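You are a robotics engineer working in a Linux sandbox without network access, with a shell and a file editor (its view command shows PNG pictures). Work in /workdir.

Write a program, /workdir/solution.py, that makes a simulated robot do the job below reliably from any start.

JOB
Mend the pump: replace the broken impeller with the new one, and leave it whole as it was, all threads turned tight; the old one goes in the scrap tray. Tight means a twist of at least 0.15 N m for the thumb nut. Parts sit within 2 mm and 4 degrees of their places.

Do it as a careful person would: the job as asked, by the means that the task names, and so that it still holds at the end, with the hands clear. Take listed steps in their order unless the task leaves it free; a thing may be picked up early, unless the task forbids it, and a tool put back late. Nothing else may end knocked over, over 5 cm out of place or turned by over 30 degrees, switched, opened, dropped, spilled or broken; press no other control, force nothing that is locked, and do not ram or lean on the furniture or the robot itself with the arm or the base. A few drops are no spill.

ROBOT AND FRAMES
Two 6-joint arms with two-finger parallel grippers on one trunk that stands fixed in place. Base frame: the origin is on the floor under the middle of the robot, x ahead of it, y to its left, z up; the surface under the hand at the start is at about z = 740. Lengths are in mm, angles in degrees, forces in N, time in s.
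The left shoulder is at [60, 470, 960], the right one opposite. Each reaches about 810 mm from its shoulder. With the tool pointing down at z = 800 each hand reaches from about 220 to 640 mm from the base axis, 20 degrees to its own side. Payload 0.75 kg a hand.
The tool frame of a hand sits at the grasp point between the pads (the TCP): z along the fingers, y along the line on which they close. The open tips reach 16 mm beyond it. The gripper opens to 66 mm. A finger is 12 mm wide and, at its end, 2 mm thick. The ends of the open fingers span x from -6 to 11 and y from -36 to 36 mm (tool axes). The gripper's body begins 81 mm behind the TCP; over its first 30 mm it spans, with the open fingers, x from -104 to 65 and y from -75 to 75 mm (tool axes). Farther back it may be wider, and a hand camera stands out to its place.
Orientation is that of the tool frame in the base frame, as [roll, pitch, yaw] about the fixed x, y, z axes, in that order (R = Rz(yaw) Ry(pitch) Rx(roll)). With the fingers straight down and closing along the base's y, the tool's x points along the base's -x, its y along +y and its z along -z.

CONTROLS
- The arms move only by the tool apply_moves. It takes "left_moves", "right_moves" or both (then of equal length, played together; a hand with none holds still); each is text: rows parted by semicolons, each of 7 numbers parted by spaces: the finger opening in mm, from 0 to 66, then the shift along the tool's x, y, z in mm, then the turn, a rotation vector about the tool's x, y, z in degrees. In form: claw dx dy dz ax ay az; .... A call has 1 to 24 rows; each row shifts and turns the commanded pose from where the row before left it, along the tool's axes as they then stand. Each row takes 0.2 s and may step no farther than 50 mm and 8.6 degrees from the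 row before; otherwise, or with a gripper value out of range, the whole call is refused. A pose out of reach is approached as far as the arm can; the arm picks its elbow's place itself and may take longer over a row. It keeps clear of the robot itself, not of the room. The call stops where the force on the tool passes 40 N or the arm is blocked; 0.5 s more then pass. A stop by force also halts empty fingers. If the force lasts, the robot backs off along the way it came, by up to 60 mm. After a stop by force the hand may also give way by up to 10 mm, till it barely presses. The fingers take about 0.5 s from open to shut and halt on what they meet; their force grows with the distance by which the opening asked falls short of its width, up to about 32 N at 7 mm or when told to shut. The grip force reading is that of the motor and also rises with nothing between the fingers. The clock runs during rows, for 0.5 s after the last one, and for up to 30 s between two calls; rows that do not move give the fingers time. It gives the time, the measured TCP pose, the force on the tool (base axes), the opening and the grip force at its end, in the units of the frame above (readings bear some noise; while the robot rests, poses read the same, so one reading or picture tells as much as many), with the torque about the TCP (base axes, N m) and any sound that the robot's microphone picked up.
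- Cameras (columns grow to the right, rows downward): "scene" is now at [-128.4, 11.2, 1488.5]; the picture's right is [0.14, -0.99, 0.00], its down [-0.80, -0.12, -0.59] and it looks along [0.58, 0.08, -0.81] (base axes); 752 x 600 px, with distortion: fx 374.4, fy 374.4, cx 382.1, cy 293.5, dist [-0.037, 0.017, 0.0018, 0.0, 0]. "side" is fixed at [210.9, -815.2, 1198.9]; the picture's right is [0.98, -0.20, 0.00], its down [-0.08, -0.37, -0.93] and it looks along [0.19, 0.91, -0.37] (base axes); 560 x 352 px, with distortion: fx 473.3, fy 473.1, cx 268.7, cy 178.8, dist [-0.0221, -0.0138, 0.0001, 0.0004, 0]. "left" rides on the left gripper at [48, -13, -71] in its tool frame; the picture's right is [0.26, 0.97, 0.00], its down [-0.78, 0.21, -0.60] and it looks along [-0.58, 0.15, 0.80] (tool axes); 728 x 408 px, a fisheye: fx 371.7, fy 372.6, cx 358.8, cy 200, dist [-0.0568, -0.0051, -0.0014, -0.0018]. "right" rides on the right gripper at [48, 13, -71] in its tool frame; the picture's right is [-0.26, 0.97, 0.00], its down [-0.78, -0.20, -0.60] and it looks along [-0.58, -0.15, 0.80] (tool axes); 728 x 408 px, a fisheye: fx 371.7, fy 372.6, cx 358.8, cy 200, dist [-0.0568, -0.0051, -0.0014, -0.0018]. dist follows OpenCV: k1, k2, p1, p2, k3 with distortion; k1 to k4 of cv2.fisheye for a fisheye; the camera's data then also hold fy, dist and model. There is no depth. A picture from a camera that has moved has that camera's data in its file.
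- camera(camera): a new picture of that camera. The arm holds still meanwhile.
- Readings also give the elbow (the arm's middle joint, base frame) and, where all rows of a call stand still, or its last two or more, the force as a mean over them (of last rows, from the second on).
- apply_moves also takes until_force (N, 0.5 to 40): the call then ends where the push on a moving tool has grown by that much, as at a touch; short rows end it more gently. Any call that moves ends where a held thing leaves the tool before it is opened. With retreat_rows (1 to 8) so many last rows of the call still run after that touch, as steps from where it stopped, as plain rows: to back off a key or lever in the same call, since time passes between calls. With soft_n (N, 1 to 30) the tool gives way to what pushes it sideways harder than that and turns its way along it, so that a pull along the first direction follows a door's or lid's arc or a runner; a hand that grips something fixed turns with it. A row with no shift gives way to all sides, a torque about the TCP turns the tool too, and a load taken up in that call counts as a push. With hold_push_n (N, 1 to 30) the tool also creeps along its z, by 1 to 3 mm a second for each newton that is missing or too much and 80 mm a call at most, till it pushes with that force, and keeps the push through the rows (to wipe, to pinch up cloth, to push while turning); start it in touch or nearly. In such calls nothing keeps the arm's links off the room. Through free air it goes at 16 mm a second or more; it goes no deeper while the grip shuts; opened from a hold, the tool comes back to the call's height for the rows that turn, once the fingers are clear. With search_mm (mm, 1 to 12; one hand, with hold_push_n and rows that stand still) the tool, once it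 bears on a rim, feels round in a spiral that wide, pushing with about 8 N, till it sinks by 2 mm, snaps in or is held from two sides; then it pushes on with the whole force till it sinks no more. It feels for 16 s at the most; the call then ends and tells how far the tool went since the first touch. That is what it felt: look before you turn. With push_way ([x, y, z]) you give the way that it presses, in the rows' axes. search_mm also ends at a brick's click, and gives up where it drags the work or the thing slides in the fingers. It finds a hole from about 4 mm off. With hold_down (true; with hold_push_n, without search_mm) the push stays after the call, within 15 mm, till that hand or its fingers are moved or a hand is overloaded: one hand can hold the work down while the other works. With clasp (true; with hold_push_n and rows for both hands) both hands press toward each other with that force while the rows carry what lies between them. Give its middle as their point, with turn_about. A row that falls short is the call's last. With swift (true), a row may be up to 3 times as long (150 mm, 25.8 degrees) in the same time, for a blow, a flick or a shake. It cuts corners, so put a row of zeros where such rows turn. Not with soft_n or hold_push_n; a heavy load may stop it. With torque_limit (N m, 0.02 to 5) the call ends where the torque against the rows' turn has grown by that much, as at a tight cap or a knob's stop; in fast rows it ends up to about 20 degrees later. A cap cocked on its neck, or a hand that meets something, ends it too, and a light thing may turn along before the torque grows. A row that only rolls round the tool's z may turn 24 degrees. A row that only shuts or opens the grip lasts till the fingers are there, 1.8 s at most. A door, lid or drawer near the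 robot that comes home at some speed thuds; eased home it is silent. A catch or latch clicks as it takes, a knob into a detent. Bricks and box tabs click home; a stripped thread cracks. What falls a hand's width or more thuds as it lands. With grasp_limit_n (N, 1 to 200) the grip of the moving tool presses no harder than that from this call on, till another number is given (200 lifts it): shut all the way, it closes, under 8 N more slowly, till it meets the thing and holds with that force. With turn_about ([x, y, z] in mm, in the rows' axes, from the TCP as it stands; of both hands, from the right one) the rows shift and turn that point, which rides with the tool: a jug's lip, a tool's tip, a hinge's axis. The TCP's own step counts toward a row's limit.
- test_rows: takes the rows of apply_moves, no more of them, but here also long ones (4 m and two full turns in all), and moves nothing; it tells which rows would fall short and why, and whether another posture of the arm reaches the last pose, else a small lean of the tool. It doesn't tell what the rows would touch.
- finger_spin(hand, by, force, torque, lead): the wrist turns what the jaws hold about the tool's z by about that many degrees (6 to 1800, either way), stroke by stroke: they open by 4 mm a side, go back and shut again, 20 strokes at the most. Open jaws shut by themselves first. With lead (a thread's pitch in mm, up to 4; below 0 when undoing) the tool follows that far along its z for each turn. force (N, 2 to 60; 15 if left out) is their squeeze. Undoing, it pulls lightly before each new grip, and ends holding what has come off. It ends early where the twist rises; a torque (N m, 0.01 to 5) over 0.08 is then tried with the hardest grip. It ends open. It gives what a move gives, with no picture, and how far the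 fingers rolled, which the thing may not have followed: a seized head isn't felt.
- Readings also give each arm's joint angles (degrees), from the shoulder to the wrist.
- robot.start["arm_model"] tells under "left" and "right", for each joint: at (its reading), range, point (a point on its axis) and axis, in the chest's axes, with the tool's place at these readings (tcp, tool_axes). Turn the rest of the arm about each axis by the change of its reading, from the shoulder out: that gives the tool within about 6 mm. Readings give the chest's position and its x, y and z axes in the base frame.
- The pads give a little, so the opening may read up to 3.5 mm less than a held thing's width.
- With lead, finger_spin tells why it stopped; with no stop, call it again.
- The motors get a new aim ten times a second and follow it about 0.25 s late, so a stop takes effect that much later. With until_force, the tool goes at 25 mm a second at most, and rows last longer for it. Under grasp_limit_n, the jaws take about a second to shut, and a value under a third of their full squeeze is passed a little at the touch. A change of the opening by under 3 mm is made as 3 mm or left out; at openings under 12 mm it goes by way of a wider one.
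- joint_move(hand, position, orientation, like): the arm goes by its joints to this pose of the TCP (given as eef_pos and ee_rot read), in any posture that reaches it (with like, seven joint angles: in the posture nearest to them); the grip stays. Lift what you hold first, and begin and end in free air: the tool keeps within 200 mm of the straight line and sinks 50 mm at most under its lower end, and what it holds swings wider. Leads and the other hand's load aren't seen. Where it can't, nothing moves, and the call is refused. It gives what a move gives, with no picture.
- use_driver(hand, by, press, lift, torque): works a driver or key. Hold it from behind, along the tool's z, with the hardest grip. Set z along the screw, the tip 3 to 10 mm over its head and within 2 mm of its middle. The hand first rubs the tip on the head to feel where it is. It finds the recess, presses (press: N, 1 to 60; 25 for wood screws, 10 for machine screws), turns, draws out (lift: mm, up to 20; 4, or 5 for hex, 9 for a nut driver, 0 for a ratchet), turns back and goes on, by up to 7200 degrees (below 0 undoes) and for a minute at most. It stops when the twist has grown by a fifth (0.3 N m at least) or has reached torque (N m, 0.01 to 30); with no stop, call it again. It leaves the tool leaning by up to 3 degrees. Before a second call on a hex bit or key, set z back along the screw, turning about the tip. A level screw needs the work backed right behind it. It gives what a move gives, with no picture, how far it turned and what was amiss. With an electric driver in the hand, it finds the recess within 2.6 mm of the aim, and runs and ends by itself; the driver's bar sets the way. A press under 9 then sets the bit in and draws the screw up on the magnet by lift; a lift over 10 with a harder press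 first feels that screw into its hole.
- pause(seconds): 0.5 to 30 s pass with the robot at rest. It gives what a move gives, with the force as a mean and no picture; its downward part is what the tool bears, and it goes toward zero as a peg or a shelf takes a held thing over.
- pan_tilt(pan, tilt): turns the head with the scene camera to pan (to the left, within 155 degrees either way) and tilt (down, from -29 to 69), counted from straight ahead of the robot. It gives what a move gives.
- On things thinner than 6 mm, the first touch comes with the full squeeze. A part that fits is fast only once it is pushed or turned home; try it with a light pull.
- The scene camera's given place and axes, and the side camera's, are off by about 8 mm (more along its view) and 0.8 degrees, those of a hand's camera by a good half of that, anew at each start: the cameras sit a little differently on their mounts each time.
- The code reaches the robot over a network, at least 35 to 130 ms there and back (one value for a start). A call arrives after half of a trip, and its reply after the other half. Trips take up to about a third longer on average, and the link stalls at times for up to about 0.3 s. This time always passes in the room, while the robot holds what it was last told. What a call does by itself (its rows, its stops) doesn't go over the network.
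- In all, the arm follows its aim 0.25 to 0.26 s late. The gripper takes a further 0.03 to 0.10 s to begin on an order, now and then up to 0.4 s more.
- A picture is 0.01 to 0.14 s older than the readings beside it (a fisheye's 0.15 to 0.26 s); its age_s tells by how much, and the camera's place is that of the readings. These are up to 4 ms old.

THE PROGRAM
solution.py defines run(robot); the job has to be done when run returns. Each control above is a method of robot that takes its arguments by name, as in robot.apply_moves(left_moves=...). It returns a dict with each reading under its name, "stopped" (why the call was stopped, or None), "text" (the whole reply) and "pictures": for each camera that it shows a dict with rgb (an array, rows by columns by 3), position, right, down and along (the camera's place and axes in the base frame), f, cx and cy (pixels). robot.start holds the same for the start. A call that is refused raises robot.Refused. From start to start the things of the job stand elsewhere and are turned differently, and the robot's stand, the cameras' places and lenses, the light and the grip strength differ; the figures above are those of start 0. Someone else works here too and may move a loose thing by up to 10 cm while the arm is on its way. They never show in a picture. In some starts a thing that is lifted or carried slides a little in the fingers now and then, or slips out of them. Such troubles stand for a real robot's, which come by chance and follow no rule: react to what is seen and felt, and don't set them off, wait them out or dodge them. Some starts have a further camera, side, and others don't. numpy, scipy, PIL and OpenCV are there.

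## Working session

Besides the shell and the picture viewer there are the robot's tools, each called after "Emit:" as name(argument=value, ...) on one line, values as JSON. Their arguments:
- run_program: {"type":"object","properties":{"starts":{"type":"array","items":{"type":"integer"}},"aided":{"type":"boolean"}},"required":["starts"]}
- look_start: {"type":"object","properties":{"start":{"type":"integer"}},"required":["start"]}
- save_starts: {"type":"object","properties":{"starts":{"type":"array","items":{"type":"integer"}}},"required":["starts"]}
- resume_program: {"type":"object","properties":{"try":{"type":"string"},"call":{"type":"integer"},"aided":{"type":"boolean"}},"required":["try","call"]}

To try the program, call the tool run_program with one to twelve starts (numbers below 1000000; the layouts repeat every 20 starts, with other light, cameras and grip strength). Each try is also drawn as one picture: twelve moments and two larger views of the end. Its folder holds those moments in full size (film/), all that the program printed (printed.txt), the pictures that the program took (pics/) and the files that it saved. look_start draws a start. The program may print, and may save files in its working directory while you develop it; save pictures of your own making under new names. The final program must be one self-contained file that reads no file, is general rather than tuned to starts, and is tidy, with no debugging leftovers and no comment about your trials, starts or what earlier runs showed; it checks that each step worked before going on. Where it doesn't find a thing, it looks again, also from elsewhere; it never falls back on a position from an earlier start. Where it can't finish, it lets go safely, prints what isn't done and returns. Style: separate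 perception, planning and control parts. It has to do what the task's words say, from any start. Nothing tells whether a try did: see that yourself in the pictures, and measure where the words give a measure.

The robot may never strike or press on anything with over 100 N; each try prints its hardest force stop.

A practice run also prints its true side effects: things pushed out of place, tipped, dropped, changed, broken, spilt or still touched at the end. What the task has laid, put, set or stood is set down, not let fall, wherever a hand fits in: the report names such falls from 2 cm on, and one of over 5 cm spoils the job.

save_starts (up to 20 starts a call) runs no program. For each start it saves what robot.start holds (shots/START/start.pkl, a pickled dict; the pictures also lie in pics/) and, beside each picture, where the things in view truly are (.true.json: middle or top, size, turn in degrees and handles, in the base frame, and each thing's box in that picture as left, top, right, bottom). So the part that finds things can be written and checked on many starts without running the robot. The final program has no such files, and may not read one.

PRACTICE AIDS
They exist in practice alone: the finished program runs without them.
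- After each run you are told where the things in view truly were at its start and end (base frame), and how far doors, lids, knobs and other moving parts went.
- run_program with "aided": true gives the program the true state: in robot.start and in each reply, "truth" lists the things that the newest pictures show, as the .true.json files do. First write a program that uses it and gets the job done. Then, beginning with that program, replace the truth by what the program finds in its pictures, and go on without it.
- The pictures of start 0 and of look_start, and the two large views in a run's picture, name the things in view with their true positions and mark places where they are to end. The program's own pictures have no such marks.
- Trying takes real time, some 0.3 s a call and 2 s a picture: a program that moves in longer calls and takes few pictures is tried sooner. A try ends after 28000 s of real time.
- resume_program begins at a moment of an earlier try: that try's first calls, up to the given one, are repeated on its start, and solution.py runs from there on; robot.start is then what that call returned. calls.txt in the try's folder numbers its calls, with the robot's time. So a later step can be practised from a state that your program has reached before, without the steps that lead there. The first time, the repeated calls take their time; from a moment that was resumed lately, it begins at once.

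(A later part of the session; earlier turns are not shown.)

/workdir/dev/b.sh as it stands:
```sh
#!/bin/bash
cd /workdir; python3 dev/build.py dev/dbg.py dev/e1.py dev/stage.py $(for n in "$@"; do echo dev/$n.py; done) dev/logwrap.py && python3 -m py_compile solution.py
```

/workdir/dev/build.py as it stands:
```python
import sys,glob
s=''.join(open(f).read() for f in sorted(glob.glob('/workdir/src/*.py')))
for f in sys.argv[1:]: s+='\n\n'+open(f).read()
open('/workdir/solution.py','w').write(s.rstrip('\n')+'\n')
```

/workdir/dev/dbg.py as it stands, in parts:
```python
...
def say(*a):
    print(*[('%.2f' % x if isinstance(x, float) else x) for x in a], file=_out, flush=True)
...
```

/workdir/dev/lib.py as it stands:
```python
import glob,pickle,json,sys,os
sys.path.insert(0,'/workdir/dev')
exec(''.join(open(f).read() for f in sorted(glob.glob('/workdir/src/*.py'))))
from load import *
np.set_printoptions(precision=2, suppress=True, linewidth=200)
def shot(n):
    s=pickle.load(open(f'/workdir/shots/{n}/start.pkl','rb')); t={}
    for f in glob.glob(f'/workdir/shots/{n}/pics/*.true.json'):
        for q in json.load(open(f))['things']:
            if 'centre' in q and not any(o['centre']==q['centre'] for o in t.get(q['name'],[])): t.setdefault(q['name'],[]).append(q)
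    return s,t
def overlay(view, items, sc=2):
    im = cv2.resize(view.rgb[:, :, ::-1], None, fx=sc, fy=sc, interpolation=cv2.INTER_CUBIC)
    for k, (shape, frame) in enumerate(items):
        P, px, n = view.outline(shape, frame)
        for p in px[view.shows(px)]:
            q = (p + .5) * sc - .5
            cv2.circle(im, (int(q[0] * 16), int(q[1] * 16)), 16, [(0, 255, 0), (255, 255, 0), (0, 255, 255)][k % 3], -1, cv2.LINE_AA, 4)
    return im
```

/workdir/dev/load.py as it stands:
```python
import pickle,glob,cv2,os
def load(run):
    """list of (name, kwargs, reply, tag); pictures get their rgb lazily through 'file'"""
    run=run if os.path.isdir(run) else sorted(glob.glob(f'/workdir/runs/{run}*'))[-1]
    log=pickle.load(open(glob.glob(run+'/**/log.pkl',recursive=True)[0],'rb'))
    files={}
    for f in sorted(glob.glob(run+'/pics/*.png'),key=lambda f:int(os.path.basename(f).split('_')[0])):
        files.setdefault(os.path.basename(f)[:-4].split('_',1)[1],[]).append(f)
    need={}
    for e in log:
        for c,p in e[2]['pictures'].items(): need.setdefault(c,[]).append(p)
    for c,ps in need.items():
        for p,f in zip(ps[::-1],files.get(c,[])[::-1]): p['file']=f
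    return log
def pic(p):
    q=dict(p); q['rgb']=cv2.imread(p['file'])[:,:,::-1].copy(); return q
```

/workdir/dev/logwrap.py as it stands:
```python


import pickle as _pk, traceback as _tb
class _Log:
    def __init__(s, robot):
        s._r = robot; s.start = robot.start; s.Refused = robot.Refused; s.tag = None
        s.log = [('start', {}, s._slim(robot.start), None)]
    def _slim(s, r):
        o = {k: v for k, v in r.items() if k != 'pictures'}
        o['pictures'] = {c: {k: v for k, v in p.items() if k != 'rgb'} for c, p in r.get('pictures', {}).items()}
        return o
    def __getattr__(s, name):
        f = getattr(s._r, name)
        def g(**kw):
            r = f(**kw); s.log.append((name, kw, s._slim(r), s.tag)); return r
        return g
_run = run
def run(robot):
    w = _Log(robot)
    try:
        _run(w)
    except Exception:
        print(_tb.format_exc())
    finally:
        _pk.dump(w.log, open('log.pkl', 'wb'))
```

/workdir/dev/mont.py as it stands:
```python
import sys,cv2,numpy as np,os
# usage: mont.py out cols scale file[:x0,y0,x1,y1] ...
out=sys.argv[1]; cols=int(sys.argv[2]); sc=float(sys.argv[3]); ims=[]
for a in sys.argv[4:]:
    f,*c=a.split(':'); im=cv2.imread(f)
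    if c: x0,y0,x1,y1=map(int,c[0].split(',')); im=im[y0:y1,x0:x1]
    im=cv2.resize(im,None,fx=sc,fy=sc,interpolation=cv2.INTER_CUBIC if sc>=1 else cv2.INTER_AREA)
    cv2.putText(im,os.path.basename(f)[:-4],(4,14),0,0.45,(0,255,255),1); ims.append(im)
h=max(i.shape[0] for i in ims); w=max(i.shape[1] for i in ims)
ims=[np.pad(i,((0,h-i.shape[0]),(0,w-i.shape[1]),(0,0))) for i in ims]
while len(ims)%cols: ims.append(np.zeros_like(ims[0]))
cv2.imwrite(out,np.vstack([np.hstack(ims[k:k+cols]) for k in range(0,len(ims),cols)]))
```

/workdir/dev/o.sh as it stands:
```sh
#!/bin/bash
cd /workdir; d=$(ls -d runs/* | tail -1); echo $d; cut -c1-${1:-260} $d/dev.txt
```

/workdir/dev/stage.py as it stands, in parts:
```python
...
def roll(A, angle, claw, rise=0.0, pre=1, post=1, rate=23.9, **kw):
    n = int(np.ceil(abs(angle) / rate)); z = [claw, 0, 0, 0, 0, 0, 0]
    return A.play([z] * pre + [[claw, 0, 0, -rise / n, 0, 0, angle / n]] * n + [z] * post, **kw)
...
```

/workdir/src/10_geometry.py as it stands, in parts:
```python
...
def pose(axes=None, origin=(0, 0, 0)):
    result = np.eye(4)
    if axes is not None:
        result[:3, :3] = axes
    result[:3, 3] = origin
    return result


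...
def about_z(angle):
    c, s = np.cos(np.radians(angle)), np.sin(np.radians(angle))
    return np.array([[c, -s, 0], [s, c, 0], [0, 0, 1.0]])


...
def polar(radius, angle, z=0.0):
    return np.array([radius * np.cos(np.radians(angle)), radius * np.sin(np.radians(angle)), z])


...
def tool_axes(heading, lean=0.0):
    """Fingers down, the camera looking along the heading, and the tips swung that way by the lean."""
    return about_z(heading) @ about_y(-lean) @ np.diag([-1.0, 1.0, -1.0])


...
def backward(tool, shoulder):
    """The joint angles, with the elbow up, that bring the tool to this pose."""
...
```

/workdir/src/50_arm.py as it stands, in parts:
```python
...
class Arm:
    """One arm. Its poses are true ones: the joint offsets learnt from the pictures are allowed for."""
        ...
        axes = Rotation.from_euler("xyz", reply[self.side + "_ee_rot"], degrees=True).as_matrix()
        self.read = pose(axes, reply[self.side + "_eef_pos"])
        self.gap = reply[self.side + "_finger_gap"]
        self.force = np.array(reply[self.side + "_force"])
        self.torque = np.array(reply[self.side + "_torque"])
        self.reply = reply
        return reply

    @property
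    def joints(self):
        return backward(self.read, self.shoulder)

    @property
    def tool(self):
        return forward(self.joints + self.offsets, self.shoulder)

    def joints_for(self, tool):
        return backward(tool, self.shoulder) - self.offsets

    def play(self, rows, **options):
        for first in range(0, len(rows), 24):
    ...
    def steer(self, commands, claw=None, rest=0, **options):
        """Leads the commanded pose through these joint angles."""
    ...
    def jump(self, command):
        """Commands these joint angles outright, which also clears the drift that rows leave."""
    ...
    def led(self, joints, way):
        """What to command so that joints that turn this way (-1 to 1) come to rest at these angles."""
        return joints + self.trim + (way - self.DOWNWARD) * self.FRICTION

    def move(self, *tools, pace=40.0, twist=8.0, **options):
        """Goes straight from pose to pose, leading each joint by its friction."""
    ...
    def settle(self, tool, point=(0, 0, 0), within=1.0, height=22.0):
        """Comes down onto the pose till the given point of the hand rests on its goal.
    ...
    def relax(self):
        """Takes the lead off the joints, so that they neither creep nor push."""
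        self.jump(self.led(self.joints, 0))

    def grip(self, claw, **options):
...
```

```bash
cd /workdir && cat > /tmp/a.py <<'EOF'
import sys; sys.path.insert(0,'/workdir/dev')
from lib import *
for run,side in (('033_start10','left'),('033_start11','right'),('033_start15','left')):
    log=load(run)
    for i,(name,kw,r,_) in list(enumerate(log))[-9:]:
        if name!='camera': print(i,name,r['time'],r[side+'_eef_pos'],r[side+'_joint angles'],r[side+'_force'],np.round(kw.get('position',0),1))
EOF
python3 /tmp/a.py
```

```text
24 pause 30.1 [499.5, 17.0, 880.8] [45.6, 50.9, 0.0, 45.3, 1.0, 65.5, 2.9] [1.9, -0.9, 2.8] 0
26 apply_moves 32.0 [532.4, 50.9, 897.9] [42.3, 50.8, 0.0, 42.2, -2.3, 69.0, -0.1] [4.8, -4.4, -1.7] 0
27 joint_move 32.9 [500.8, 15.7, 880.2] [45.7, 51.3, 0.0, 44.8, 0.5, 65.5, 3.0] [0.0, -0.5, 2.6] [503.4  15.3 887.3]
28 joint_move 33.8 [500.2, 14.6, 858.0] [45.7, 52.5, 0.0, 46.6, 0.8, 62.6, 3.0] [0.3, -1.1, 2.4] [503.8  15.1 865.3]
29 joint_move 34.6 [501.2, 16.1, 857.6] [45.6, 52.5, 0.0, 46.7, 0.6, 62.6, 3.0] [-1.3, 0.2, -0.3] [506.8  14.9 875.5]
30 pause 35.7 [501.4, 16.2, 857.6] [45.6, 52.5, 0.0, 46.6, 0.6, 62.6, 3.0] [-1.3, 1.2, 0.9] 0
27 joint_move 32.7 [582.7, -92.0, 875.5] [36.3, 52.7, 0.0, 43.6, -1.7, 62.4, 1.3] [-2.8, -2.5, 0.8] [584.7 -89.7 884. ]
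28 joint_move 33.6 [583.6, -91.6, 853.6] [36.3, 54.0, 0.0, 45.2, -1.7, 59.6, 1.2] [-0.4, 0.5, 3.7] [584.9 -89.3 861.9]
29 apply_moves 35.4 [555.1, -56.9, 890.6] [39.5, 52.5, 0.0, 41.0, 1.2, 65.8, 4.4] [0.1, 1.2, -3.6] 0
30 joint_move 36.3 [582.4, -91.4, 875.3] [36.5, 52.7, 0.0, 43.7, -2.0, 62.4, 1.5] [2.6, 0.8, 2.3] [584.5 -89.8 883.7]
31 joint_move 37.1 [582.5, -92.0, 853.8] [36.4, 53.7, 0.0, 45.9, -2.1, 59.2, 1.4] [0.5, 1.0, 2.9] [584.7 -89.5 861.7]
32 joint_move 37.9 [582.2, -91.5, 852.1] [36.4, 53.8, 0.0, 45.9, -1.9, 59.2, 1.3] [6.0, 4.4, 0.2] [584.6 -86.2 872.8]
33 pause 39.0 [582.1, -91.4, 852.1] [36.4, 53.8, 0.0, 45.9, -1.9, 59.2, 1.3] [5.3, 4.6, -0.2] 0
24 joint_move 27.9 [484.6, 52.6, 876.4] [43.6, 51.4, 0.0, 43.7, 2.9, 77.9, 0.8] [1.1, -1.8, 3.1] [486.2  51.9 882.4]
25 joint_move 28.7 [484.3, 53.0, 854.0] [43.6, 52.2, 0.0, 46.4, 2.9, 74.3, 0.9] [1.8, -1.6, 2.2] [486.5  51.8 860.3]
26 apply_moves 30.5 [516.7, 86.1, 894.0] [40.0, 51.5, 0.0, 40.1, 0.0, 81.3, -3.0] [-6.0, 5.3, -3.4] 0
27 joint_move 31.3 [485.9, 53.3, 873.9] [43.4, 51.3, 0.0, 44.4, 3.0, 76.9, 0.4] [4.1, -5.0, 2.4] [488.   52.8 882.9]
28 joint_move 32.1 [486.1, 53.3, 854.5] [43.4, 51.8, 0.0, 47.2, 3.0, 73.3, 0.5] [2.1, -2.2, 3.1] [488.3  52.7 860.9]
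29 joint_move 32.9 [486.5, 54.5, 853.9] [43.2, 51.8, 0.0, 47.1, 3.2, 73.5, 0.3] [-4.3, 3.3, -1.0] [491.6  52.1 870.4]
30 pause 34.0 [487.7, 54.2, 854.2] [43.2, 51.8, 0.0, 47.2, 3.1, 73.1, 0.3] [-0.2, -0.6, -0.5] 0
```

```bash
cd /workdir
python3 - <<'EOF'
s=open('/workdir/src/50_arm.py').read()
s=s.replace("        self.jump(self.led(self.joints, 0))\n","        self.wanted = self.joints\n        self.steer([self.led(self.wanted, 0)])\n")
s=s.replace("""    def joints_for(self, tool):""","""    @property
    def command(self):
        return backward(self.aim, self.shoulder)

    def joints_for(self, tool):""")
open('/workdir/src/50_arm.py','w').write(s)
s=open('/workdir/dev/logwrap.py').read()
s=s.replace("print(_tb.format_exc())","print(_tb.format_exc()[-400:])")
open('/workdir/dev/logwrap.py','w').write(s)
EOF
dev/b.sh e14; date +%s | cut -c6-
```

```text
93014
```

Emit:
run_program(starts=[11,10], aided=true)

```text
start 11: the program ran to its end; ended at 153 s after 92 calls; force stops 0; side effects: none; picture: runs/034_start11/film.png
truly, at the start (base frame, mm): pump motor middle [550.0, -130.0, 784.0], turned -41.0 degrees; pump cover middle [560.0, -122.0, 835.0], turned -41.0 degrees; new impeller middle [494.0, 127.0, 757.0], turned 122.0 degrees; thumb nut middle [584.0, -91.0, 831.0], turned -41.0 degrees; thumb nut middle [500.0, -116.0, 831.0], turned -41.0 degrees; thumb nut middle [572.0, -177.0, 831.0], turned -41.0 degrees; scrap tray top [543.0, -339.0, 744.0], turned 66.0 degrees; brown parts board middle [450.0, 90.0, 749.0], turned -90.0 degrees; scrap tray middle [543.0, -339.0, 755.0], turned -114.0 degrees; black plug middle [360.0, -568.0, 770.0], turned -90.0 degrees; green plug middle [398.0, -568.0, 770.0], turned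 -90.0 degrees
truly, at the end (base frame, mm): pump motor middle [550.0, -130.0, 784.0], turned -41.0 degrees; pump cover middle [560.0, -122.0, 835.0], turned -41.0 degrees; new impeller middle [494.0, 127.0, 757.0], turned 122.0 degrees; thumb nut middle [584.0, -91.0, 831.0], turned 169.0 degrees; thumb nut middle [500.0, -116.0, 831.0], turned -41.0 degrees; thumb nut middle [572.0, -177.0, 831.0], turned -41.0 degrees; broken impeller middle [549.0, -130.0, 822.0], turned -41.0 degrees; scrap tray top [543.0, -339.0, 744.0], turned 66.0 degrees; brown parts board middle [450.0, 90.0, 749.0], turned -90.0 degrees; pump leaflet middle [769.0, -244.0, 873.0], turned -90.0 degrees; folded work shorts middle [462.0, 387.0, 764.0], turned -89.0 degrees; scrap tray middle [543.0, -339.0, 755.0], turned -114.0 degrees; folded work shorts middle [453.0, 382.0, 748.0], turned -91.0 degrees; blue work shorts middle [764.0, 136.0, 774.0], its own corners (two of the hem, then the upper outer ends) [[718.0, 146.0, 741.0], [727.0, 17.0, 741.0], [831.0, 18.0, 745.0], [857.0, 166.0, 742.0]], the middle of its top edge [784.0, 60.0, 741.0], 18% lying open

start 10: the program ran to its end; ended at 135 s after 89 calls; force stops 0; side effects: pump nut is still touched; picture: runs/034_start10/film.png
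truly, at the start (base frame, mm): pump motor middle [453.0, 27.0, 784.0], turned -101.0 degrees; pump cover middle [464.0, 23.0, 835.0], turned -101.0 degrees; new impeller middle [459.0, 282.0, 757.0], turned -171.0 degrees; thumb nut middle [504.0, 17.0, 831.0], turned -101.0 degrees; thumb nut middle [440.0, 78.0, 831.0], turned -101.0 degrees; thumb nut middle [422.0, -15.0, 831.0], turned -101.0 degrees; scrap tray top [379.0, -179.0, 744.0], turned 121.0 degrees; scrap tray middle [379.0, -179.0, 755.0], turned -59.0 degrees; brown parts board middle [450.0, 240.0, 749.0], turned -90.0 degrees; black plug middle [360.0, -418.0, 770.0], turned -90.0 degrees; green plug middle [398.0, -418.0, 770.0], turned -90.0 degrees; brown plug middle [436.0, -418.0, 770.0], turned -90.0 degrees; blue plug middle [474.0, -418.0, 770.0], turned -90.0 degrees
truly, at the end (base frame, mm): pump motor middle [454.0, 31.0, 784.0], turned -99.0 degrees; pump cover middle [465.0, 27.0, 835.0], turned -99.0 degrees; new impeller middle [459.0, 282.0, 757.0], turned -171.0 degrees; thumb nut middle [505.0, 23.0, 836.0], turned 67.0 degrees; thumb nut middle [439.0, 81.0, 831.0], turned -99.0 degrees; thumb nut middle [425.0, -12.0, 831.0], turned -99.0 degrees; scrap tray top [379.0, -179.0, 744.0], turned 121.0 degrees; pump leaflet middle [737.0, -92.0, 873.0], turned -91.0 degrees; brown parts board middle [450.0, 240.0, 749.0], turned -90.0 degrees; black plug middle [360.0, -418.0, 770.0], turned -90.0 degrees; green plug middle [398.0, -418.0, 770.0], turned -90.0 degrees; brown plug middle [436.0, -418.0, 770.0], turned -90.0 degrees; blue plug middle [474.0, -418.0, 770.0], turned -90.0 degrees; scrap tray middle [379.0, -179.0, 755.0], turned -59.0 degrees; blue work shorts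 middle [764.0, 286.0, 774.0], its own corners (two of the hem, then the upper outer ends) [[718.0, 296.0, 741.0], [727.0, 167.0, 741.0], [831.0, 168.0, 745.0], [857.0, 316.0, 742.0]], the middle of its top edge [784.0, 210.0, 741.0], 18% lying open
```

```bash
cd /workdir && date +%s | cut -c6-; for d in runs/034*; do echo $d; cat $d/printed.txt | head; sed 's/  */ /g; s/, 0)/)/g; s/(.nut., //g' $d/dev.txt | cut -c1-200 | awk '!/^sight|^calib/' | sed -e ':a' -e 'N;$!ba' -e 's/\n truth/ /g' | cut -c1-220; done | head -150
```

```text
93519
runs/034_start10
== s_setup
T0 93052.61
[[634.21 659.18]
 [546.56 666.74]
 [605.44 581.73]] 0 L
CHECKPOINT s_setup calls 16 time 20.40
== s_lean
lean 16 rad-az 34.92
[-0.69 -0.73 -2.42 1. ]
[-0.13 -0.14 0.87 0. ] [-45.76 64.22 34.35 -0.8 63.44 -3.6 ]
rel [ -0.44 1.05 106.37]  [[504, 17, 831], -101.0), [440, 78, 831], -101.0), [422, -15, 831], -101.0), ('mot', [453, 27, 784], -101.0)]
psi 35 p [498.56 22.84 858.89] F [ 0.2 -0.7 -0.4] Tq [ 0.22 -0.19 -0.14] gap 23.10 gf 24.80 time: 39.7  [[504, 17, 831], -36.0), [440, 78, 831], -101.0), [422, -15, 831], -101.0), ('mot', [453, 27, 784], -101.0)]
psi 35 p [499.84 22.73 859.64] F [ 2.5 -1.2 2.1] Tq [ 0.4 -0.2 -0.13] gap 22.80 gf 24.80 time: 43.7  [[504, 17, 831], 37.0), [440, 78, 831], -101.0), [422, -15, 831], -101.0), ('mot', [453, 27, 784], -101.0)]
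psi 35 p [499.45 22.53 860.24] F [ 8.2 -8.6 4.2] Tq [ 0.5 0.01 -0.14] gap 22.80 gf 24.20 time: 47.4  [[504, 17, 831], 109.0), [441, 78, 831], -101.0), [422, -15, 831], -101.0), ('mot', [453, 27, 784], -101.0)]
psi 35 p [498.85 22.84 861.16] F [ 7. -6.8 6.2] Tq [ 0.49 0.13 -0.13] gap 22.80 gf 24.50 time: 51.3  [[504, 17, 832], 178.0), [441, 77, 831], -101.0), [422, -15, 831], -101.0), ('mot', [453, 27, 784], -101.0)]
psi 55 p [498.95 23.73 862.39] F [-7.7 7.1 2.9] Tq [ 0.3 -0.05 -0.14] gap 22.80 gf 24.30 time: 56.9  [[504, 17, 832], -72.0), [441, 77, 831], -101.0), [422, -15, 831], -101.0), ('mot', [453, 27, 784], -101.0)]
psi 55 p [497.95 23.35 859.51] F [-7.5 8.3 2. ] Tq [ 0.29 -0.08 -0.09] gap 23.40 gf 25.30 time: 61.7  [[504, 17, 832], 40.0), [441, 77, 831], -101.0), [423, -15, 831], -101.0), ('mot', [453, 27, 784], -101.0)]
psi 55 p [500.06 23.53 861.49] F [0. 0.4 4.5] Tq [ 0.31 -0.04 -0.14] gap 23.10 gf 24.30 time: 66.0  [[504, 17, 832], 153.0), [441, 77, 831], -101.0), [423, -15, 831], -101.0), ('mot', [453, 27, 784], -101.0)]
psi 55 p [498.26 23.03 859.61] F [-0.2 -1.1 3.9] Tq [ 0.39 0.03 -0.12] gap 23.40 gf 25.50 time: 70.9  [[504, 17, 833], -95.0), [441, 77, 831], -101.0), [423, -15, 831], -101.0), ('mot', [453, 27, 784], -101.0)]
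psi 80 p [499.84 24.33 860.51] F [ 0.5 -0.3 3.5] Tq [ 0.36 0.11 -0.16] gap 23.80 gf 25.00 time: 77.5  [[505, 16, 833], 68.0), [441, 77, 831], -101.0), [423, -15, 831], -101.0), ('mot', [454, 27, 784], -101.0)]
psi 80 p [496.87 21.95 860.59] F [ 5.5 -6.1 5.5] Tq [ 0.38 0.28 -0.11] gap 23.80 gf 26.30 time: 82.6  [[505, 16, 833], -135.0), [442, 77, 831], -102.0), [423, -15, 831], -102.0), ('mot', [454, 27, 784], -102.0)]
psi 80 p [496.35 22.55 858.61] F [-8.9 7.6 0.2] Tq [ 0.2 -0.06 -0.11] gap 24.10 gf 25.20 time: 88.1  [[505, 17, 834], 22.0), [441, 78, 831], -101.0), [423, -15, 831], -101.0), ('mot', [454, 27, 784], -101.0)]
psi 80 p [497.84 22.83 859.99] F [ 7. -8.2 6.2] Tq [ 0.53 0.25 -0.11] gap 23.80 gf 25.60 time: 93.6  [[505, 17, 834], -180.0), [442, 78, 831], -101.0), [423, -15, 831], -101.0), ('mot', [454, 27, 784], -101.0)]
psi 120 p [497.75 23.54 860.62] F [-12.3 11.5 0.4] Tq [ 0.06 -0.06 -0.12] gap 23.80 gf 25.10 time: 101.4  [[505, 17, 835], 65.0), [442, 78, 831], -101.0), [423, -15, 831], -101.0), ('mot', [454, 27, 784], -101.0)]
psi 120 p [498.04 21.83 858.26] F [ 5.2 -5.6 2. ] Tq [ 0.16 -0.1 -0.11] gap 23.80 gf 25.80 time: 108.3  [[505, 17, 835], -49.0), [442, 78, 831], -101.0), [423, -15, 831], -101.0), ('mot', [454, 27, 784], -101.0)]
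psi 120 p [494.58 13.21 866.02] F [ 5.3 -7.1 4.9] Tq [ 0.1 0.03 -0.1 ] gap 0.00 gf 26.30 time: 115.8  [[506, 21, 835], 89.0), [441, 80, 831], -100.0), [425, -13, 831], -100.0), ('mot', [454, 30, 784], -100.0)]
psi 160 p [508.73 29.35 864.59] F [-0.8 3.4 3.3] Tq [ 0.01 -0.12 -0.11] gap 0.00 gf 0.00 time: 125.3  [[505, 18, 837], 42.0, 13), [441, 80, 831], -99.0), [426, -13, 831], -99.0), ('mot', [455, 29, 784], -99.0)]
psi 160 p [512.02 38.88 858.77] F [ 1.5 -1.6 0.3] Tq [0.04 0.15 0.07] gap 0.00 gf 17.70 time: 131.6; stopped in row 6 (left hand): the held thing left the tool; the commanded pose is now the measured   [[506, 20, 836], 4
T1 93463.30
CHECKPOINT s_lean calls 89 time 134.90
runs/034_start11
== s_setup
T0 93058.47
[[767.41 647.05]
 [732.38 565.07]
 [824.79 589.02]] 0 R
CHECKPOINT s_setup calls 16 time 20.10
== s_lean
lean 22 rad-az 13.05
[-0.34 0.51 -0.04 1. ]
[-0.02 0.36 -0.06 1. ] [36.38 65.2 34.24 -1.82 59.47 1.09]
rel [ -1.4 1. 105.16]  [[584, -91, 831], -41.0), [500, -116, 831], -41.0), [572, -177, 831], -41.0), ('mot', [550, -130, 784], -41.0)]
psi 35 p [581.27 -86.16 856.96] F [5.5 3.7 0.3] Tq [ 0.22 0.49 -0.14] gap 23.70 gf 24.50 time: 42.5  [[584, -91, 831], 16.0), [500, -116, 831], -41.0), [572, -177, 831], -41.0), ('mot', [550, -130, 784], -41.0)]
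psi 35 p [581.67 -85.79 857.26] F [5.5 3.8 0.2] Tq [ 0.21 0.43 -0.12] gap 23.70 gf 26.10 time: 47.0  [[584, -91, 831], 80.0), [500, -116, 831], -41.0), [572, -178, 831], -41.0), ('mot', [550, -130, 784], -41.0)]
psi 35 p [581.26 -85.59 859.78] F [-0.4 -0.8 3.6] Tq [ 0.17 0.28 -0.08] gap 23.40 gf 24.90 time: 51.8  [[584, -91, 831], 147.0), [500, -116, 831], -41.0), [572, -177, 831], -41.0), ('mot', [550, -130, 784], -41.0)]
psi 35 p [580.94 -86.84 860.13] F [-1.9 0. 4.5] Tq [ 0.16 0.35 -0.13] gap 23.00 gf 25.90 time: 55.7  [[584, -91, 832], -147.0), [500, -116, 831], -41.0), [572, -177, 831], -41.0), ('mot', [551, -130, 784], -41.0)]
psi 55 p [574.5 -71.48 866.5 ] F [2.1 0.7 1.2] Tq [0.04 0.01 0.06] gap 0.00 gf 9.80 time: 62.4; stopped in row 7 (right hand): the held thing left the tool; the commanded pose is now the measured one  [[584, -91, 832], -
psi 55 p [576.41 -73.86 870.02] F [5. 3.2 2.1] Tq [-0.02 0.12 -0.05] gap 0.00 gf 24.50 time: 67.6  [[584, -91, 832], -68.0), [500, -116, 831], -41.0), [572, -177, 831], -41.0), ('mot', [550, -130, 784], -41.0)]
psi 55 p [576.21 -73.58 870.32] F [-1.2 -0.9 0.8] Tq [ 0.1 0.02 -0.07] gap 0.00 gf 25.60 time: 73.0  [[584, -91, 832], -79.0), [500, -116, 831], -41.0), [572, -177, 831], -41.0), ('mot', [550, -130, 784], -41.0)]
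psi 55 p [577. -74.48 869.09] F [5.5 4.8 0.8] Tq [-0.01 0.18 -0.09] gap 0.00 gf 25.70 time: 78.0  [[584, -91, 832], -82.0), [500, -116, 831], -41.0), [572, -177, 831], -41.0), ('mot', [550, -130, 784], -41.0)]
psi 80 p [575.69 -73.35 870.61] F [-9.3 -7.1 0.9] Tq [ 0.14 -0.03 -0.07] gap 0.00 gf 25.30 time: 85.1  [[584, -91, 832], -95.0), [500, -116, 831], -41.0), [572, -177, 831], -41.0), ('mot', [550, -130, 784], -41.0)]
psi 80 p [577.4 -74.35 869.88] F [1.8 0.4 1. ] Tq [-0.02 0.02 -0.03] gap 0.00 gf 22.10 time: 92.5  [[584, -91, 832], -100.0), [500, -116, 831], -41.0), [572, -177, 831], -41.0), ('mot', [550, -130, 784], -41.0)]
psi 80 p [574.99 -73.57 868.19] F [ 0.2 -0.6 -0.2] Tq [-0.09 0.06 -0.04] gap 0.00 gf 26.00 time: 98.8  [[584, -91, 832], -100.0), [500, -116, 831], -41.0), [572, -177, 831], -41.0), ('mot', [550, -130, 784], -41.0)]
psi 80 p [575.51 -73.88 866.41] F [5.9 4.7 0.7] Tq [-0.06 0.04 -0.05] gap 0.00 gf 25.80 time: 104.8  [[584, -91, 832], -93.0), [500, -116, 831], -41.0), [572, -177, 831], -41.0), ('mot', [550, -130, 784], -41.0)]
psi 120 p [576.1 -74.65 869.39] F [-7.9 -6.5 -0.4] Tq [ 0.06 -0.04 -0.05] gap 0.00 gf 12.90 time: 113.3  [[584, -91, 832], -63.0), [500, -116, 831], -41.0), [572, -177, 831], -41.0), ('mot', [550, -130, 784], -41.0)]
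psi 120 p [576.1 -73.27 869.1 ] F [1.4 0.9 0.7] Tq [ 0.07 0.05 -0.1 ] gap 0.00 gf 12.20 time: 121.2  [[584, -91, 832], -65.0), [500, -116, 831], -41.0), [572, -177, 831], -41.0), ('mot', [550, -130, 784], -41.0)]
psi 120 p [576.51 -72.66 870.42] F [1.5 1.2 1.8] Tq [-0.04 0.11 -0.1 ] gap 0.00 gf 25.50 time: 128.7  [[584, -91, 832], -61.0), [500, -116, 831], -41.0), [572, -177, 831], -41.0), ('mot', [550, -130, 784], -41.0)]
psi 160 p [576.2 -73.37 869.51] F [4.2 4.1 1.2] Tq [-0.01 0.14 -0.11] gap 0.00 gf 25.50 time: 138.2  [[584, -91, 832], -67.0), [500, -116, 831], -41.0), [572, -177, 831], -41.0), ('mot', [550, -130, 784], -41.0)]
psi 160 p [576.6 -74.04 870.6 ] F [-2.5 -1. 1.5] Tq [-0.07 0.06 -0.05] gap 0.00 gf 22.50 time: 147.5  [[584, -91, 832], -117.0), [500, -116, 831], -41.0), [572, -177, 831], -41.0), ('mot', [550, -130, 784], -41.0)]
T1 93447.86
CHECKPOINT s_lean calls 92 time 152.80
```

```bash
cd /workdir
python3 dev/mont.py view/m.jpg 4 1.0 $(for n in 1 2 3 4 5 6 7 9 10 11 12 13 14 15 16 18; do echo shots/$n/pics/000_scene.png:170,170,620,420; done); ls shots/1/pics; cat dev/t3.py; python3 dev/t3.py
```

```text
000_left.json
000_left.png
000_left.true.json
000_right.json
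000_right.png
000_right.true.json
000_scene.json
000_scene.png
000_scene.true.json
000_side.json
000_side.png
000_side.true.json
from lib import *
for n in range(20):
    s,t=shot(n); m=t['pump motor'][0]; W=upright(*m['centre'][:2],740,m['yaw'])
    sh=[np.array(s['chest position'])+s['arm_model'][k]['point'][1] for k in('left','right')]
    r=lambda p:'%3d/%3d'%tuple(norm(np.array(p[:2])-q[:2]) for q in sh)
    tr=t.get('scrap tray',[dict(centre=[0,0])])[0]; b=t['brown parts board'][0]; ni=t.get('new impeller',[dict(centre=[0,0])])[0]
    print('%2d'%n,'pump',np.array(m['centre'][:2],int),int(m['yaw']),r(m['centre']),'nuts',*[r(carry(W,S)) for S in STUDS],'new',np.array(ni['centre'][:2],int),r(ni['centre']),'tray',np.array(tr['centre'][:2],int),r(tr['centre']),'board',np.array(b['centre'][:2],int),'side' in s['pictures'])
 0 pump [335   4] -74 541/548 nuts 556/586 490/567 582/499 new [309 265] 322/776 tray [ 509 -221] 824/513 board [379 228] True
 1 pump [314   7] -73 528/540 nuts 541/578 477/560 570/491 new [368 306] 348/834 tray [ 339 -194] 720/392 board [400 240] True
 2 pump [468 -80] -75 684/564 nuts 705/610 632/570 721/523 new [500 193] 519/795 tray [0 0] 473/473 board [560 137] True
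 3 pump [418 -97] -117 670/516 nuts 715/534 628/556 677/465 new [457 161] 503/745 tray [ 333 -290] 807/326 board [400 127] True
 4 pump [424 -44] -77 629/560 nuts 651/602 577/572 666/515 new [517 238] 512/842 tray [0 0] 473/473 board [552 175] True
 5 pump [ 489 -101] -126 714/565 nuts 764/580 680/607 708/515 new [352 146] 436/681 tray [ 506 -320] 907/470 board [370 133] True
 6 pump [369  68] -72 507/620 nuts 526/659 455/637 545/572 new [507 336] 466/921 tray [ 427 -126] 700/503 board [450 290] True
 7 pump [425 -45] -80 631/560 nuts 655/601 579/575 665/513 new [485 201] 502/794 tray [ 383 -234] 774/400 board [450 190] True
 8 pump [331 -42] -100 579/506 nuts 612/528 528/543 604/454 new [361 206] 400/739 tray [ 386 -233] 774/403 board [400 190] True
 9 pump [387 -74] -99 634/513 nuts 669/541 584/544 658/461 new [453 178] 489/757 tray [ 503 -265] 858/488 board [450 140] True
10 pump [453  27] -101 592/633 nuts 634/659 546/666 605/581 new [459 282] 441/851 tray [ 379 -179] 723/431 board [450 240] True
11 pump [ 550 -130] -41 774/596 nuts 767/647 732/565 824/589 new [494 127] 553/738 tray [ 543 -339] 942/500 board [450  90] True
12 pump [414 -94] -99 665/516 nuts 701/547 616/544 688/465 new [406 178] 452/734 tray [ 358 -281] 807/352 board [398 128] True
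13 pump [422  57] -122 549/639 nuts 599/643 516/685 544/591 new [513 314] 479/905 tray [ 404 -144] 703/473 board [445 279] True
14 pump [431  67] -106 547/652 nuts 592/671 505/691 556/600 new [446 300] 421/861 tray [ 475 -143] 740/528 board [405 283] True
15 pump [441  19] -59 590/619 nuts 601/668 540/618 634/583 new [420 258] 417/812 tray [ 530 -216] 831/534 board [450 240] True
16 pump [414 -89] -77 661/520 nuts 680/563 609/530 699/476 new [480 167] 517/763 tray [ 377 -299] 831/360 board [451 136] True
17 pump [356 -40] -58 589/521 nuts 590/570 544/523 638/484 new [428 222] 443/783 tray [ 434 -239] 801/439 board [391 181] True
18 pump [386  67] -104 518/628 nuts 560/645 473/667 531/576 new [457 346] 415/907 tray [ 328 -151] 676/416 board [399 286] True
19 pump [330  19] -69 525/558 nuts 536/599 475/574 568/511 new [350 251] 363/777 tray [ 392 -194] 742/431 board [400 240] True
```

View /workdir/view/m.jpg

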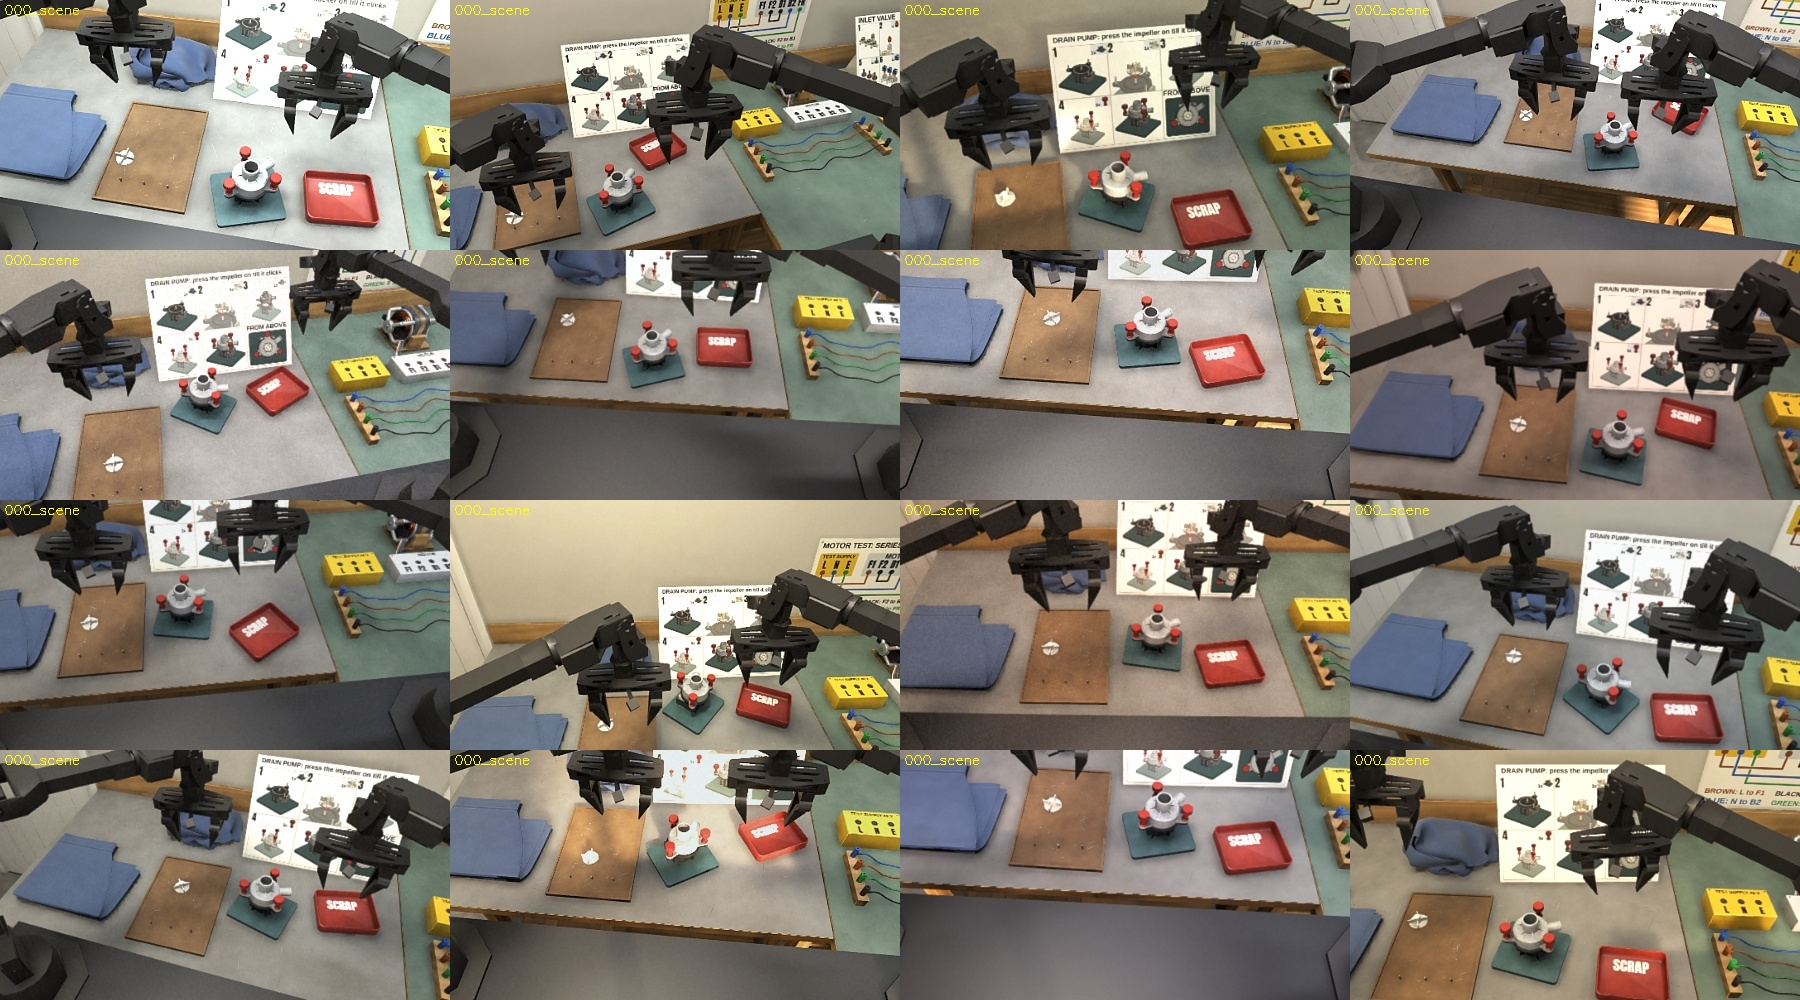

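```bash
cd /workdir && cat > /tmp/a.py <<'EOF'
import sys; sys.path.insert(0,'/workdir/dev')
from lib import *
for run,side in (('034_start10','left'),('034_start11','right')):
    log=load(run)
    k=[i for i,e in enumerate(log) if e[0]=='joint_move'][-1]
    for i,(name,kw,r,_) in list(enumerate(log))[k:k+9]:
        if name!='camera': print(i,name,r['time'],r[side+'_eef_pos'],r[side+'_joint angles'],r[side+'_force'],str(kw)[16:70])
for n in range(20):
    s,t=shot(n); b=t['brown parts board'][0]; l=t.get('pump leaflet',[None])[0]; m=t['pump motor'][0]
    if l: print(n, 'foot-boardback %.0f'%(l['centre'][0]-96-b['centre'][0]-150), 'dy %.0f'%(l['centre'][1]-b['centre'][1]), l['yaw'], 'plug dy', [q['centre'][1]-b['centre'][1] for q in t.get('green plug',[])], b['yaw'], s['head pan, tilt'], end=' | ')
print(t['scrap tray'], t['brown parts board'], t['pump leaflet'])
EOF
python3 /tmp/a.py
```

```text
28 joint_move 33.9 [500.4, 14.1, 858.5] [45.7, 53.0, 0.0, 45.5, 0.9, 63.5, 3.5] [0.1, -1.3, 2.7]  'position': [503.47885783433327, 13.280987196953369, 
29 apply_moves 34.8 [500.6, 15.3, 858.3] [45.7, 53.0, 0.0, 45.6, 0.6, 63.7, 3.5] [-1.3, 0.1, 0.1] 36.000 -5.883 1.548 -9.750 -0.135 -1.135 -0.038'}
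30 pause 35.9 [501.1, 14.6, 858.3] [45.7, 53.0, 0.0, 45.6, 0.7, 63.4, 3.5] [3.9, -5.6, 0.5] 
33 apply_moves 37.6 [503.1, 14.5, 861.0] [45.6, 52.9, 0.0, 45.3, 0.7, 63.2, -31.3] [5.8, -7.4, 0.8] 34.000 0.000 0.000 0.000 0.000 0.000 0.000; 34.000 0.0
34 apply_moves 39.7 [501.4, 14.9, 860.9] [45.8, 52.8, 0.0, 45.5, 0.4, 63.5, 38.0] [0.2, -0.7, -0.4] 0.000 0.000 0.000 0.000 0.000 0.000 0.000; 0.000 0.000
36 apply_moves 41.6 [502.8, 14.3, 862.6] [45.7, 52.8, 0.0, 45.2, 0.5, 63.5, -31.0] [-2.9, 2.8, 0.6] 34.000 0.000 0.000 0.000 0.000 0.000 0.000; 34.000 0.0
31 joint_move 37.1 [582.9, -91.7, 852.9] [36.4, 54.0, 0.0, 45.4, -1.8, 59.6, 1.1] [0.3, 0.3, 2.0] , 'position': [584.2164181562722, -89.6418945875475, 8
32 apply_moves 37.9 [582.6, -90.9, 852.3] [36.4, 54.1, 0.0, 45.4, -1.6, 59.5, 0.9] [0.1, -0.1, -0.8] '36.000 -6.296 2.301 -8.594 -0.364 -0.849 0.088'}
33 pause 39.0 [582.5, -90.8, 852.3] [36.4, 54.1, 0.0, 45.4, -1.6, 59.5, 0.9] [-0.4, -0.8, -0.3] 
36 apply_moves 40.6 [587.5, -94.2, 854.9] [35.9, 54.1, 0.0, 45.0, -1.8, 59.3, 34.9] [0.0, -2.9, -0.4] '34.000 0.000 0.000 0.000 0.000 0.000 0.000; 34.000 0.
37 apply_moves 42.5 [582.9, -89.3, 854.7] [36.4, 54.0, 0.0, 45.0, -1.2, 59.6, -33.6] [5.5, 3.7, 0.3] '0.000 0.000 0.000 0.000 0.000 0.000 0.000; 0.000 0.00
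39 apply_moves 45.0 [587.5, -92.9, 855.1] [36.0, 54.0, 0.0, 45.1, -1.8, 59.0, 34.9] [8.5, 3.9, -0.5] '34.000 0.000 0.000 0.000 0.000 0.000 0.000; 34.000 0.
1 foot-boardback 52 dy -319 -90.0 plug dy [-658.0] -90.0 [9.0, 49.6] | 3 foot-boardback 36 dy -307 -89.0 plug dy [-645.0] -88.0 [-7.1, 43.8] | 5 foot-boardback 93 dy -327 -90.0 plug dy [-651.0] -92.0 [-10.5, 45.1] | 7 foot-boardback 58 dy -325 -86.0 plug dy [-658.0] -90.0 [3.8, 58.2] | 8 foot-boardback 47 dy -348 -88.0 plug dy [-658.0] -90.0 [4.9, 52.4] | 12 foot-boardback 62 dy -335 -91.0 plug dy [-646.0] -90.0 [1.2, 49.5] | 14 foot-boardback 58 dy -329 -90.0 plug dy [-651.0] -88.0 [16.6, 48.4] | 16 foot-boardback -31 dy -344 -87.0 plug dy [-654.0] -91.0 [2.9, 59.1] | 17 foot-boardback 77 dy -328 -89.0 plug dy [-649.0] -91.0 [-14.1, 62.3] | 18 foot-boardback 61 dy -320 -87.0 plug dy [-654.0] -90.0 [1.8, 45.2] | 19 foot-boardback 53 dy -328 -90.0 plug dy [-658.0] -90.0 [11.8, 55.1] | [{'name': 'scrap tray', 'centre': [392.0, -194.0, 755.0], 'size': [150.0, 120.0, 30.0], 'yaw': -54.0, 'tilt': 0, 'foot_top_z': [740.0, 770.0], 'box': [264, 251, 380, 329]}] [{'name': 'brown parts board', 'centre': [400.0, 240.0, 749.0], 'size': [210.0, 300.0, 18.0], 'yaw': -90.0, 'tilt': 0, 'foot_top_z': [740.0, 758.0], 'box': [174, 165, 320, 220]}] [{'name': 'pump leaflet', 'centre': [699.0, -88.0, 873.0], 'size': [420.0, 193.0, 265.0], 'yaw': -90.0, 'tilt': 0, 'foot_top_z': [740.0, 1005.0], 'box': [343, 79, 563, 304]}]
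```

```bash
cd /workdir && cat > dev/e12.py <<'EOF'
def run(robot):
    A = Arm(robot, 'right'); A.offsets[:] = 0; az = -5
    def at(r, z, lean=0): return pose(tool_axes(az, lean), A.shoulder * (1, 1, 0) + polar(r, az, z))
    A.move(at(400, 1000)); A.move(at(500, 900))
    for r, lean, psi in ((640, 22, 35), (640, 30, 35), (570, 0, 160), (500, 0, 160), (600, 10, 160)):
        T = at(r, 875, lean); A.move(at(r, 895, lean))
        for name, kw in (('asis', {}), ('slow', dict(rate=10)), ('post', dict(post=4))):
            if psi > 100 and name == 'slow': continue
            A.settle(T, within=1.5); p0 = A.tool[:3, 3]; A.relax(); out = [about_z(-az) @ (A.tool[:3, 3] - p0)]
            for a in (psi, -2 * psi, 2 * psi, -psi):
                roll(A, a, 34, **kw); out.append(about_z(-az) @ (A.tool[:3, 3] - p0))
            say(r, lean, name, *np.round(out, 1))
EOF
dev/b.sh e12
```

```text
(no output)
```

Emit:
run_program(starts=[11], aided=true)

```text
start 11: the program ran to its end; ended at 193 s after 106 calls; force stops 0; side effects: none; picture: runs/035_start11/film.png
truly, at the start (base frame, mm): pump motor middle [550.0, -130.0, 784.0], turned -41.0 degrees; pump cover middle [560.0, -122.0, 835.0], turned -41.0 degrees; new impeller middle [494.0, 127.0, 757.0], turned 122.0 degrees; thumb nut middle [584.0, -91.0, 831.0], turned -41.0 degrees; thumb nut middle [500.0, -116.0, 831.0], turned -41.0 degrees; thumb nut middle [572.0, -177.0, 831.0], turned -41.0 degrees; scrap tray top [543.0, -339.0, 744.0], turned 66.0 degrees; brown parts board middle [450.0, 90.0, 749.0], turned -90.0 degrees; scrap tray middle [543.0, -339.0, 755.0], turned -114.0 degrees; black plug middle [360.0, -568.0, 770.0], turned -90.0 degrees; green plug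 middle [398.0, -568.0, 770.0], turned -90.0 degrees
truly, at the end (base frame, mm): pump motor middle [550.0, -130.0, 784.0], turned -41.0 degrees; pump cover middle [560.0, -122.0, 835.0], turned -41.0 degrees; new impeller middle [494.0, 127.0, 757.0], turned 122.0 degrees; thumb nut middle [584.0, -91.0, 831.0], turned -41.0 degrees; thumb nut middle [500.0, -116.0, 831.0], turned -41.0 degrees; thumb nut middle [572.0, -177.0, 831.0], turned -41.0 degrees; scrap tray top [543.0, -339.0, 744.0], turned 66.0 degrees; blue plug middle [474.0, -568.0, 770.0], turned -90.0 degrees; brown plug middle [436.0, -568.0, 770.0], turned -90.0 degrees; scrap tray middle [543.0, -339.0, 755.0], turned -114.0 degrees; green plug middle [398.0, -568.0, 770.0], turned -90.0 degrees; pump leaflet middle [769.0, -244.0, 873.0], turned -90.0 degrees; black plug middle [360.0, -568.0, 770.0], turned -90.0 degrees; brown parts board middle [450.0, 90.0, 749.0], turned -90.0 degrees
```

```bash
cd /workdir && dev/o.sh | sed 's/  */ /g'; python3 -c "
import pickle;s=pickle.load(open('shots/11/start.pkl','rb'));import pprint;pprint.pprint(s['arm_model']['right'],width=200,compact=True)"
```

```text
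runs/035_start11
640 22 asis [-0.2 -0.1 -1.6] [-1.3 -0.3 -1.9] [ 0.2 -0.2 -1.4] [-1.1 -0.1 -3. ] [-1.7 0.6 -4. ]
640 22 slow [-0.1 -0. -0.5] [-0.3 -0.1 -1.7] [ 0. -0.3 -2.3] [-0.7 0.7 -2. ] [-0.7 0.2 -1.8]
640 22 post [-0.2 0.1 -1.3] [-0.5 -0.3 -1.3] [-1.4 -0.3 -1.7] [-0.3 -0.2 -1.4] [ 0.8 0.5 -1.1]
640 30 asis [ 0.1 0.1 -1.3] [-0.3 0.1 -1.5] [-1. -0.1 -0.9] [-0.8 0.1 -0.7] [-0.3 0.6 -0.6]
640 30 slow [ 0.4 0. -0. ] [ 0.9 0.1 -0.1] [ 0.8 0.4 -0.2] [-0.2 0.6 -1. ] [-0.3 0.4 -1.2]
640 30 post [-0. 0.1 -1.6] [-0.9 0. -2. ] [-0.5 0.4 -1.6] [-0.1 0.4 -1.5] [-0.4 1.4 -1.3]
570 0 asis [-0.1 0.1 -0.7] [ 0.7 -0. -0.8] [ 1. 0.7 -0.5] [ 1.2 0.5 -0.1] [ 0.7 0.7 -0.1]
570 0 post [ 0.2 0. -0.4] [-0.4 0.4 -1.5] [ 0.5 0.1 -2. ] [1.5 0.7 1.1] [0.5 0.9 0.2]
500 0 asis [ 0.3 -0.2 -1.1] [ 0.5 0. -0.9] [ 0.2 0.1 -0.8] [ 0.6 0.3 -1.5] [-0.5 0.4 -1.2]
500 0 post [ 0.3 0. -1. ] [-0. 0.3 -1.5] [-0.5 0.1 -1. ] [-0.1 0.9 -0.4] [-0.1 0.6 -0.4]
600 10 asis [ 0.2 0. -1.2] [ 0.6 0.2 -0.3] [ 0.2 0.4 -0.7] [ 0.5 0.5 -1.2] [ 0.2 0.8 -0.4]
600 10 post [ 0.4 -0.1 -1. ] [ 0.6 -0.1 0.1] [ 0.4 0.2 -0.8] [ 0.5 0.2 -1.4] [0.9 0.3 0.5]
{'at': [39.94, 4.99, 0.0, 83.83, -0.04, 92.34, 39.76],
 'axis': [[0.0, 0.0, 1.0], [-0.642, 0.7667, 0.0], [0.0, 0.0, 0.0], [-0.642, 0.7667, 0.0], [0.7665, 0.6419, 0.0207], [-0.642, 0.7667, -0.0006], [-0.015, -0.0134, -0.9998]],
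 'point': [[60.0, -470.0, -48.1], [60.0, -470.0, 0.0], [60.0, -470.0, 0.0], [125.5, -415.2, 293.7], [278.8, -286.8, 297.8], [355.4, -222.6, 299.9], [353.9, -224.0, 195.2]],
 'range': [[-175.0, 175.0], [-104.0, 70.0], [0.0, 0.0], [2.0, 178.0], [-175.0, 175.0], [-105.0, 126.0], [-175.0, 175.0]],
 'slides': [False, False, False, False, False, False, False],
 'tcp': [352.5, -225.3, 100.2],
 'tool_axes': [[-0.9999, -0.0022, 0.0142], [-0.0024, 0.9999, -0.0134], [-0.0142, -0.0134, -0.9998]]}
```

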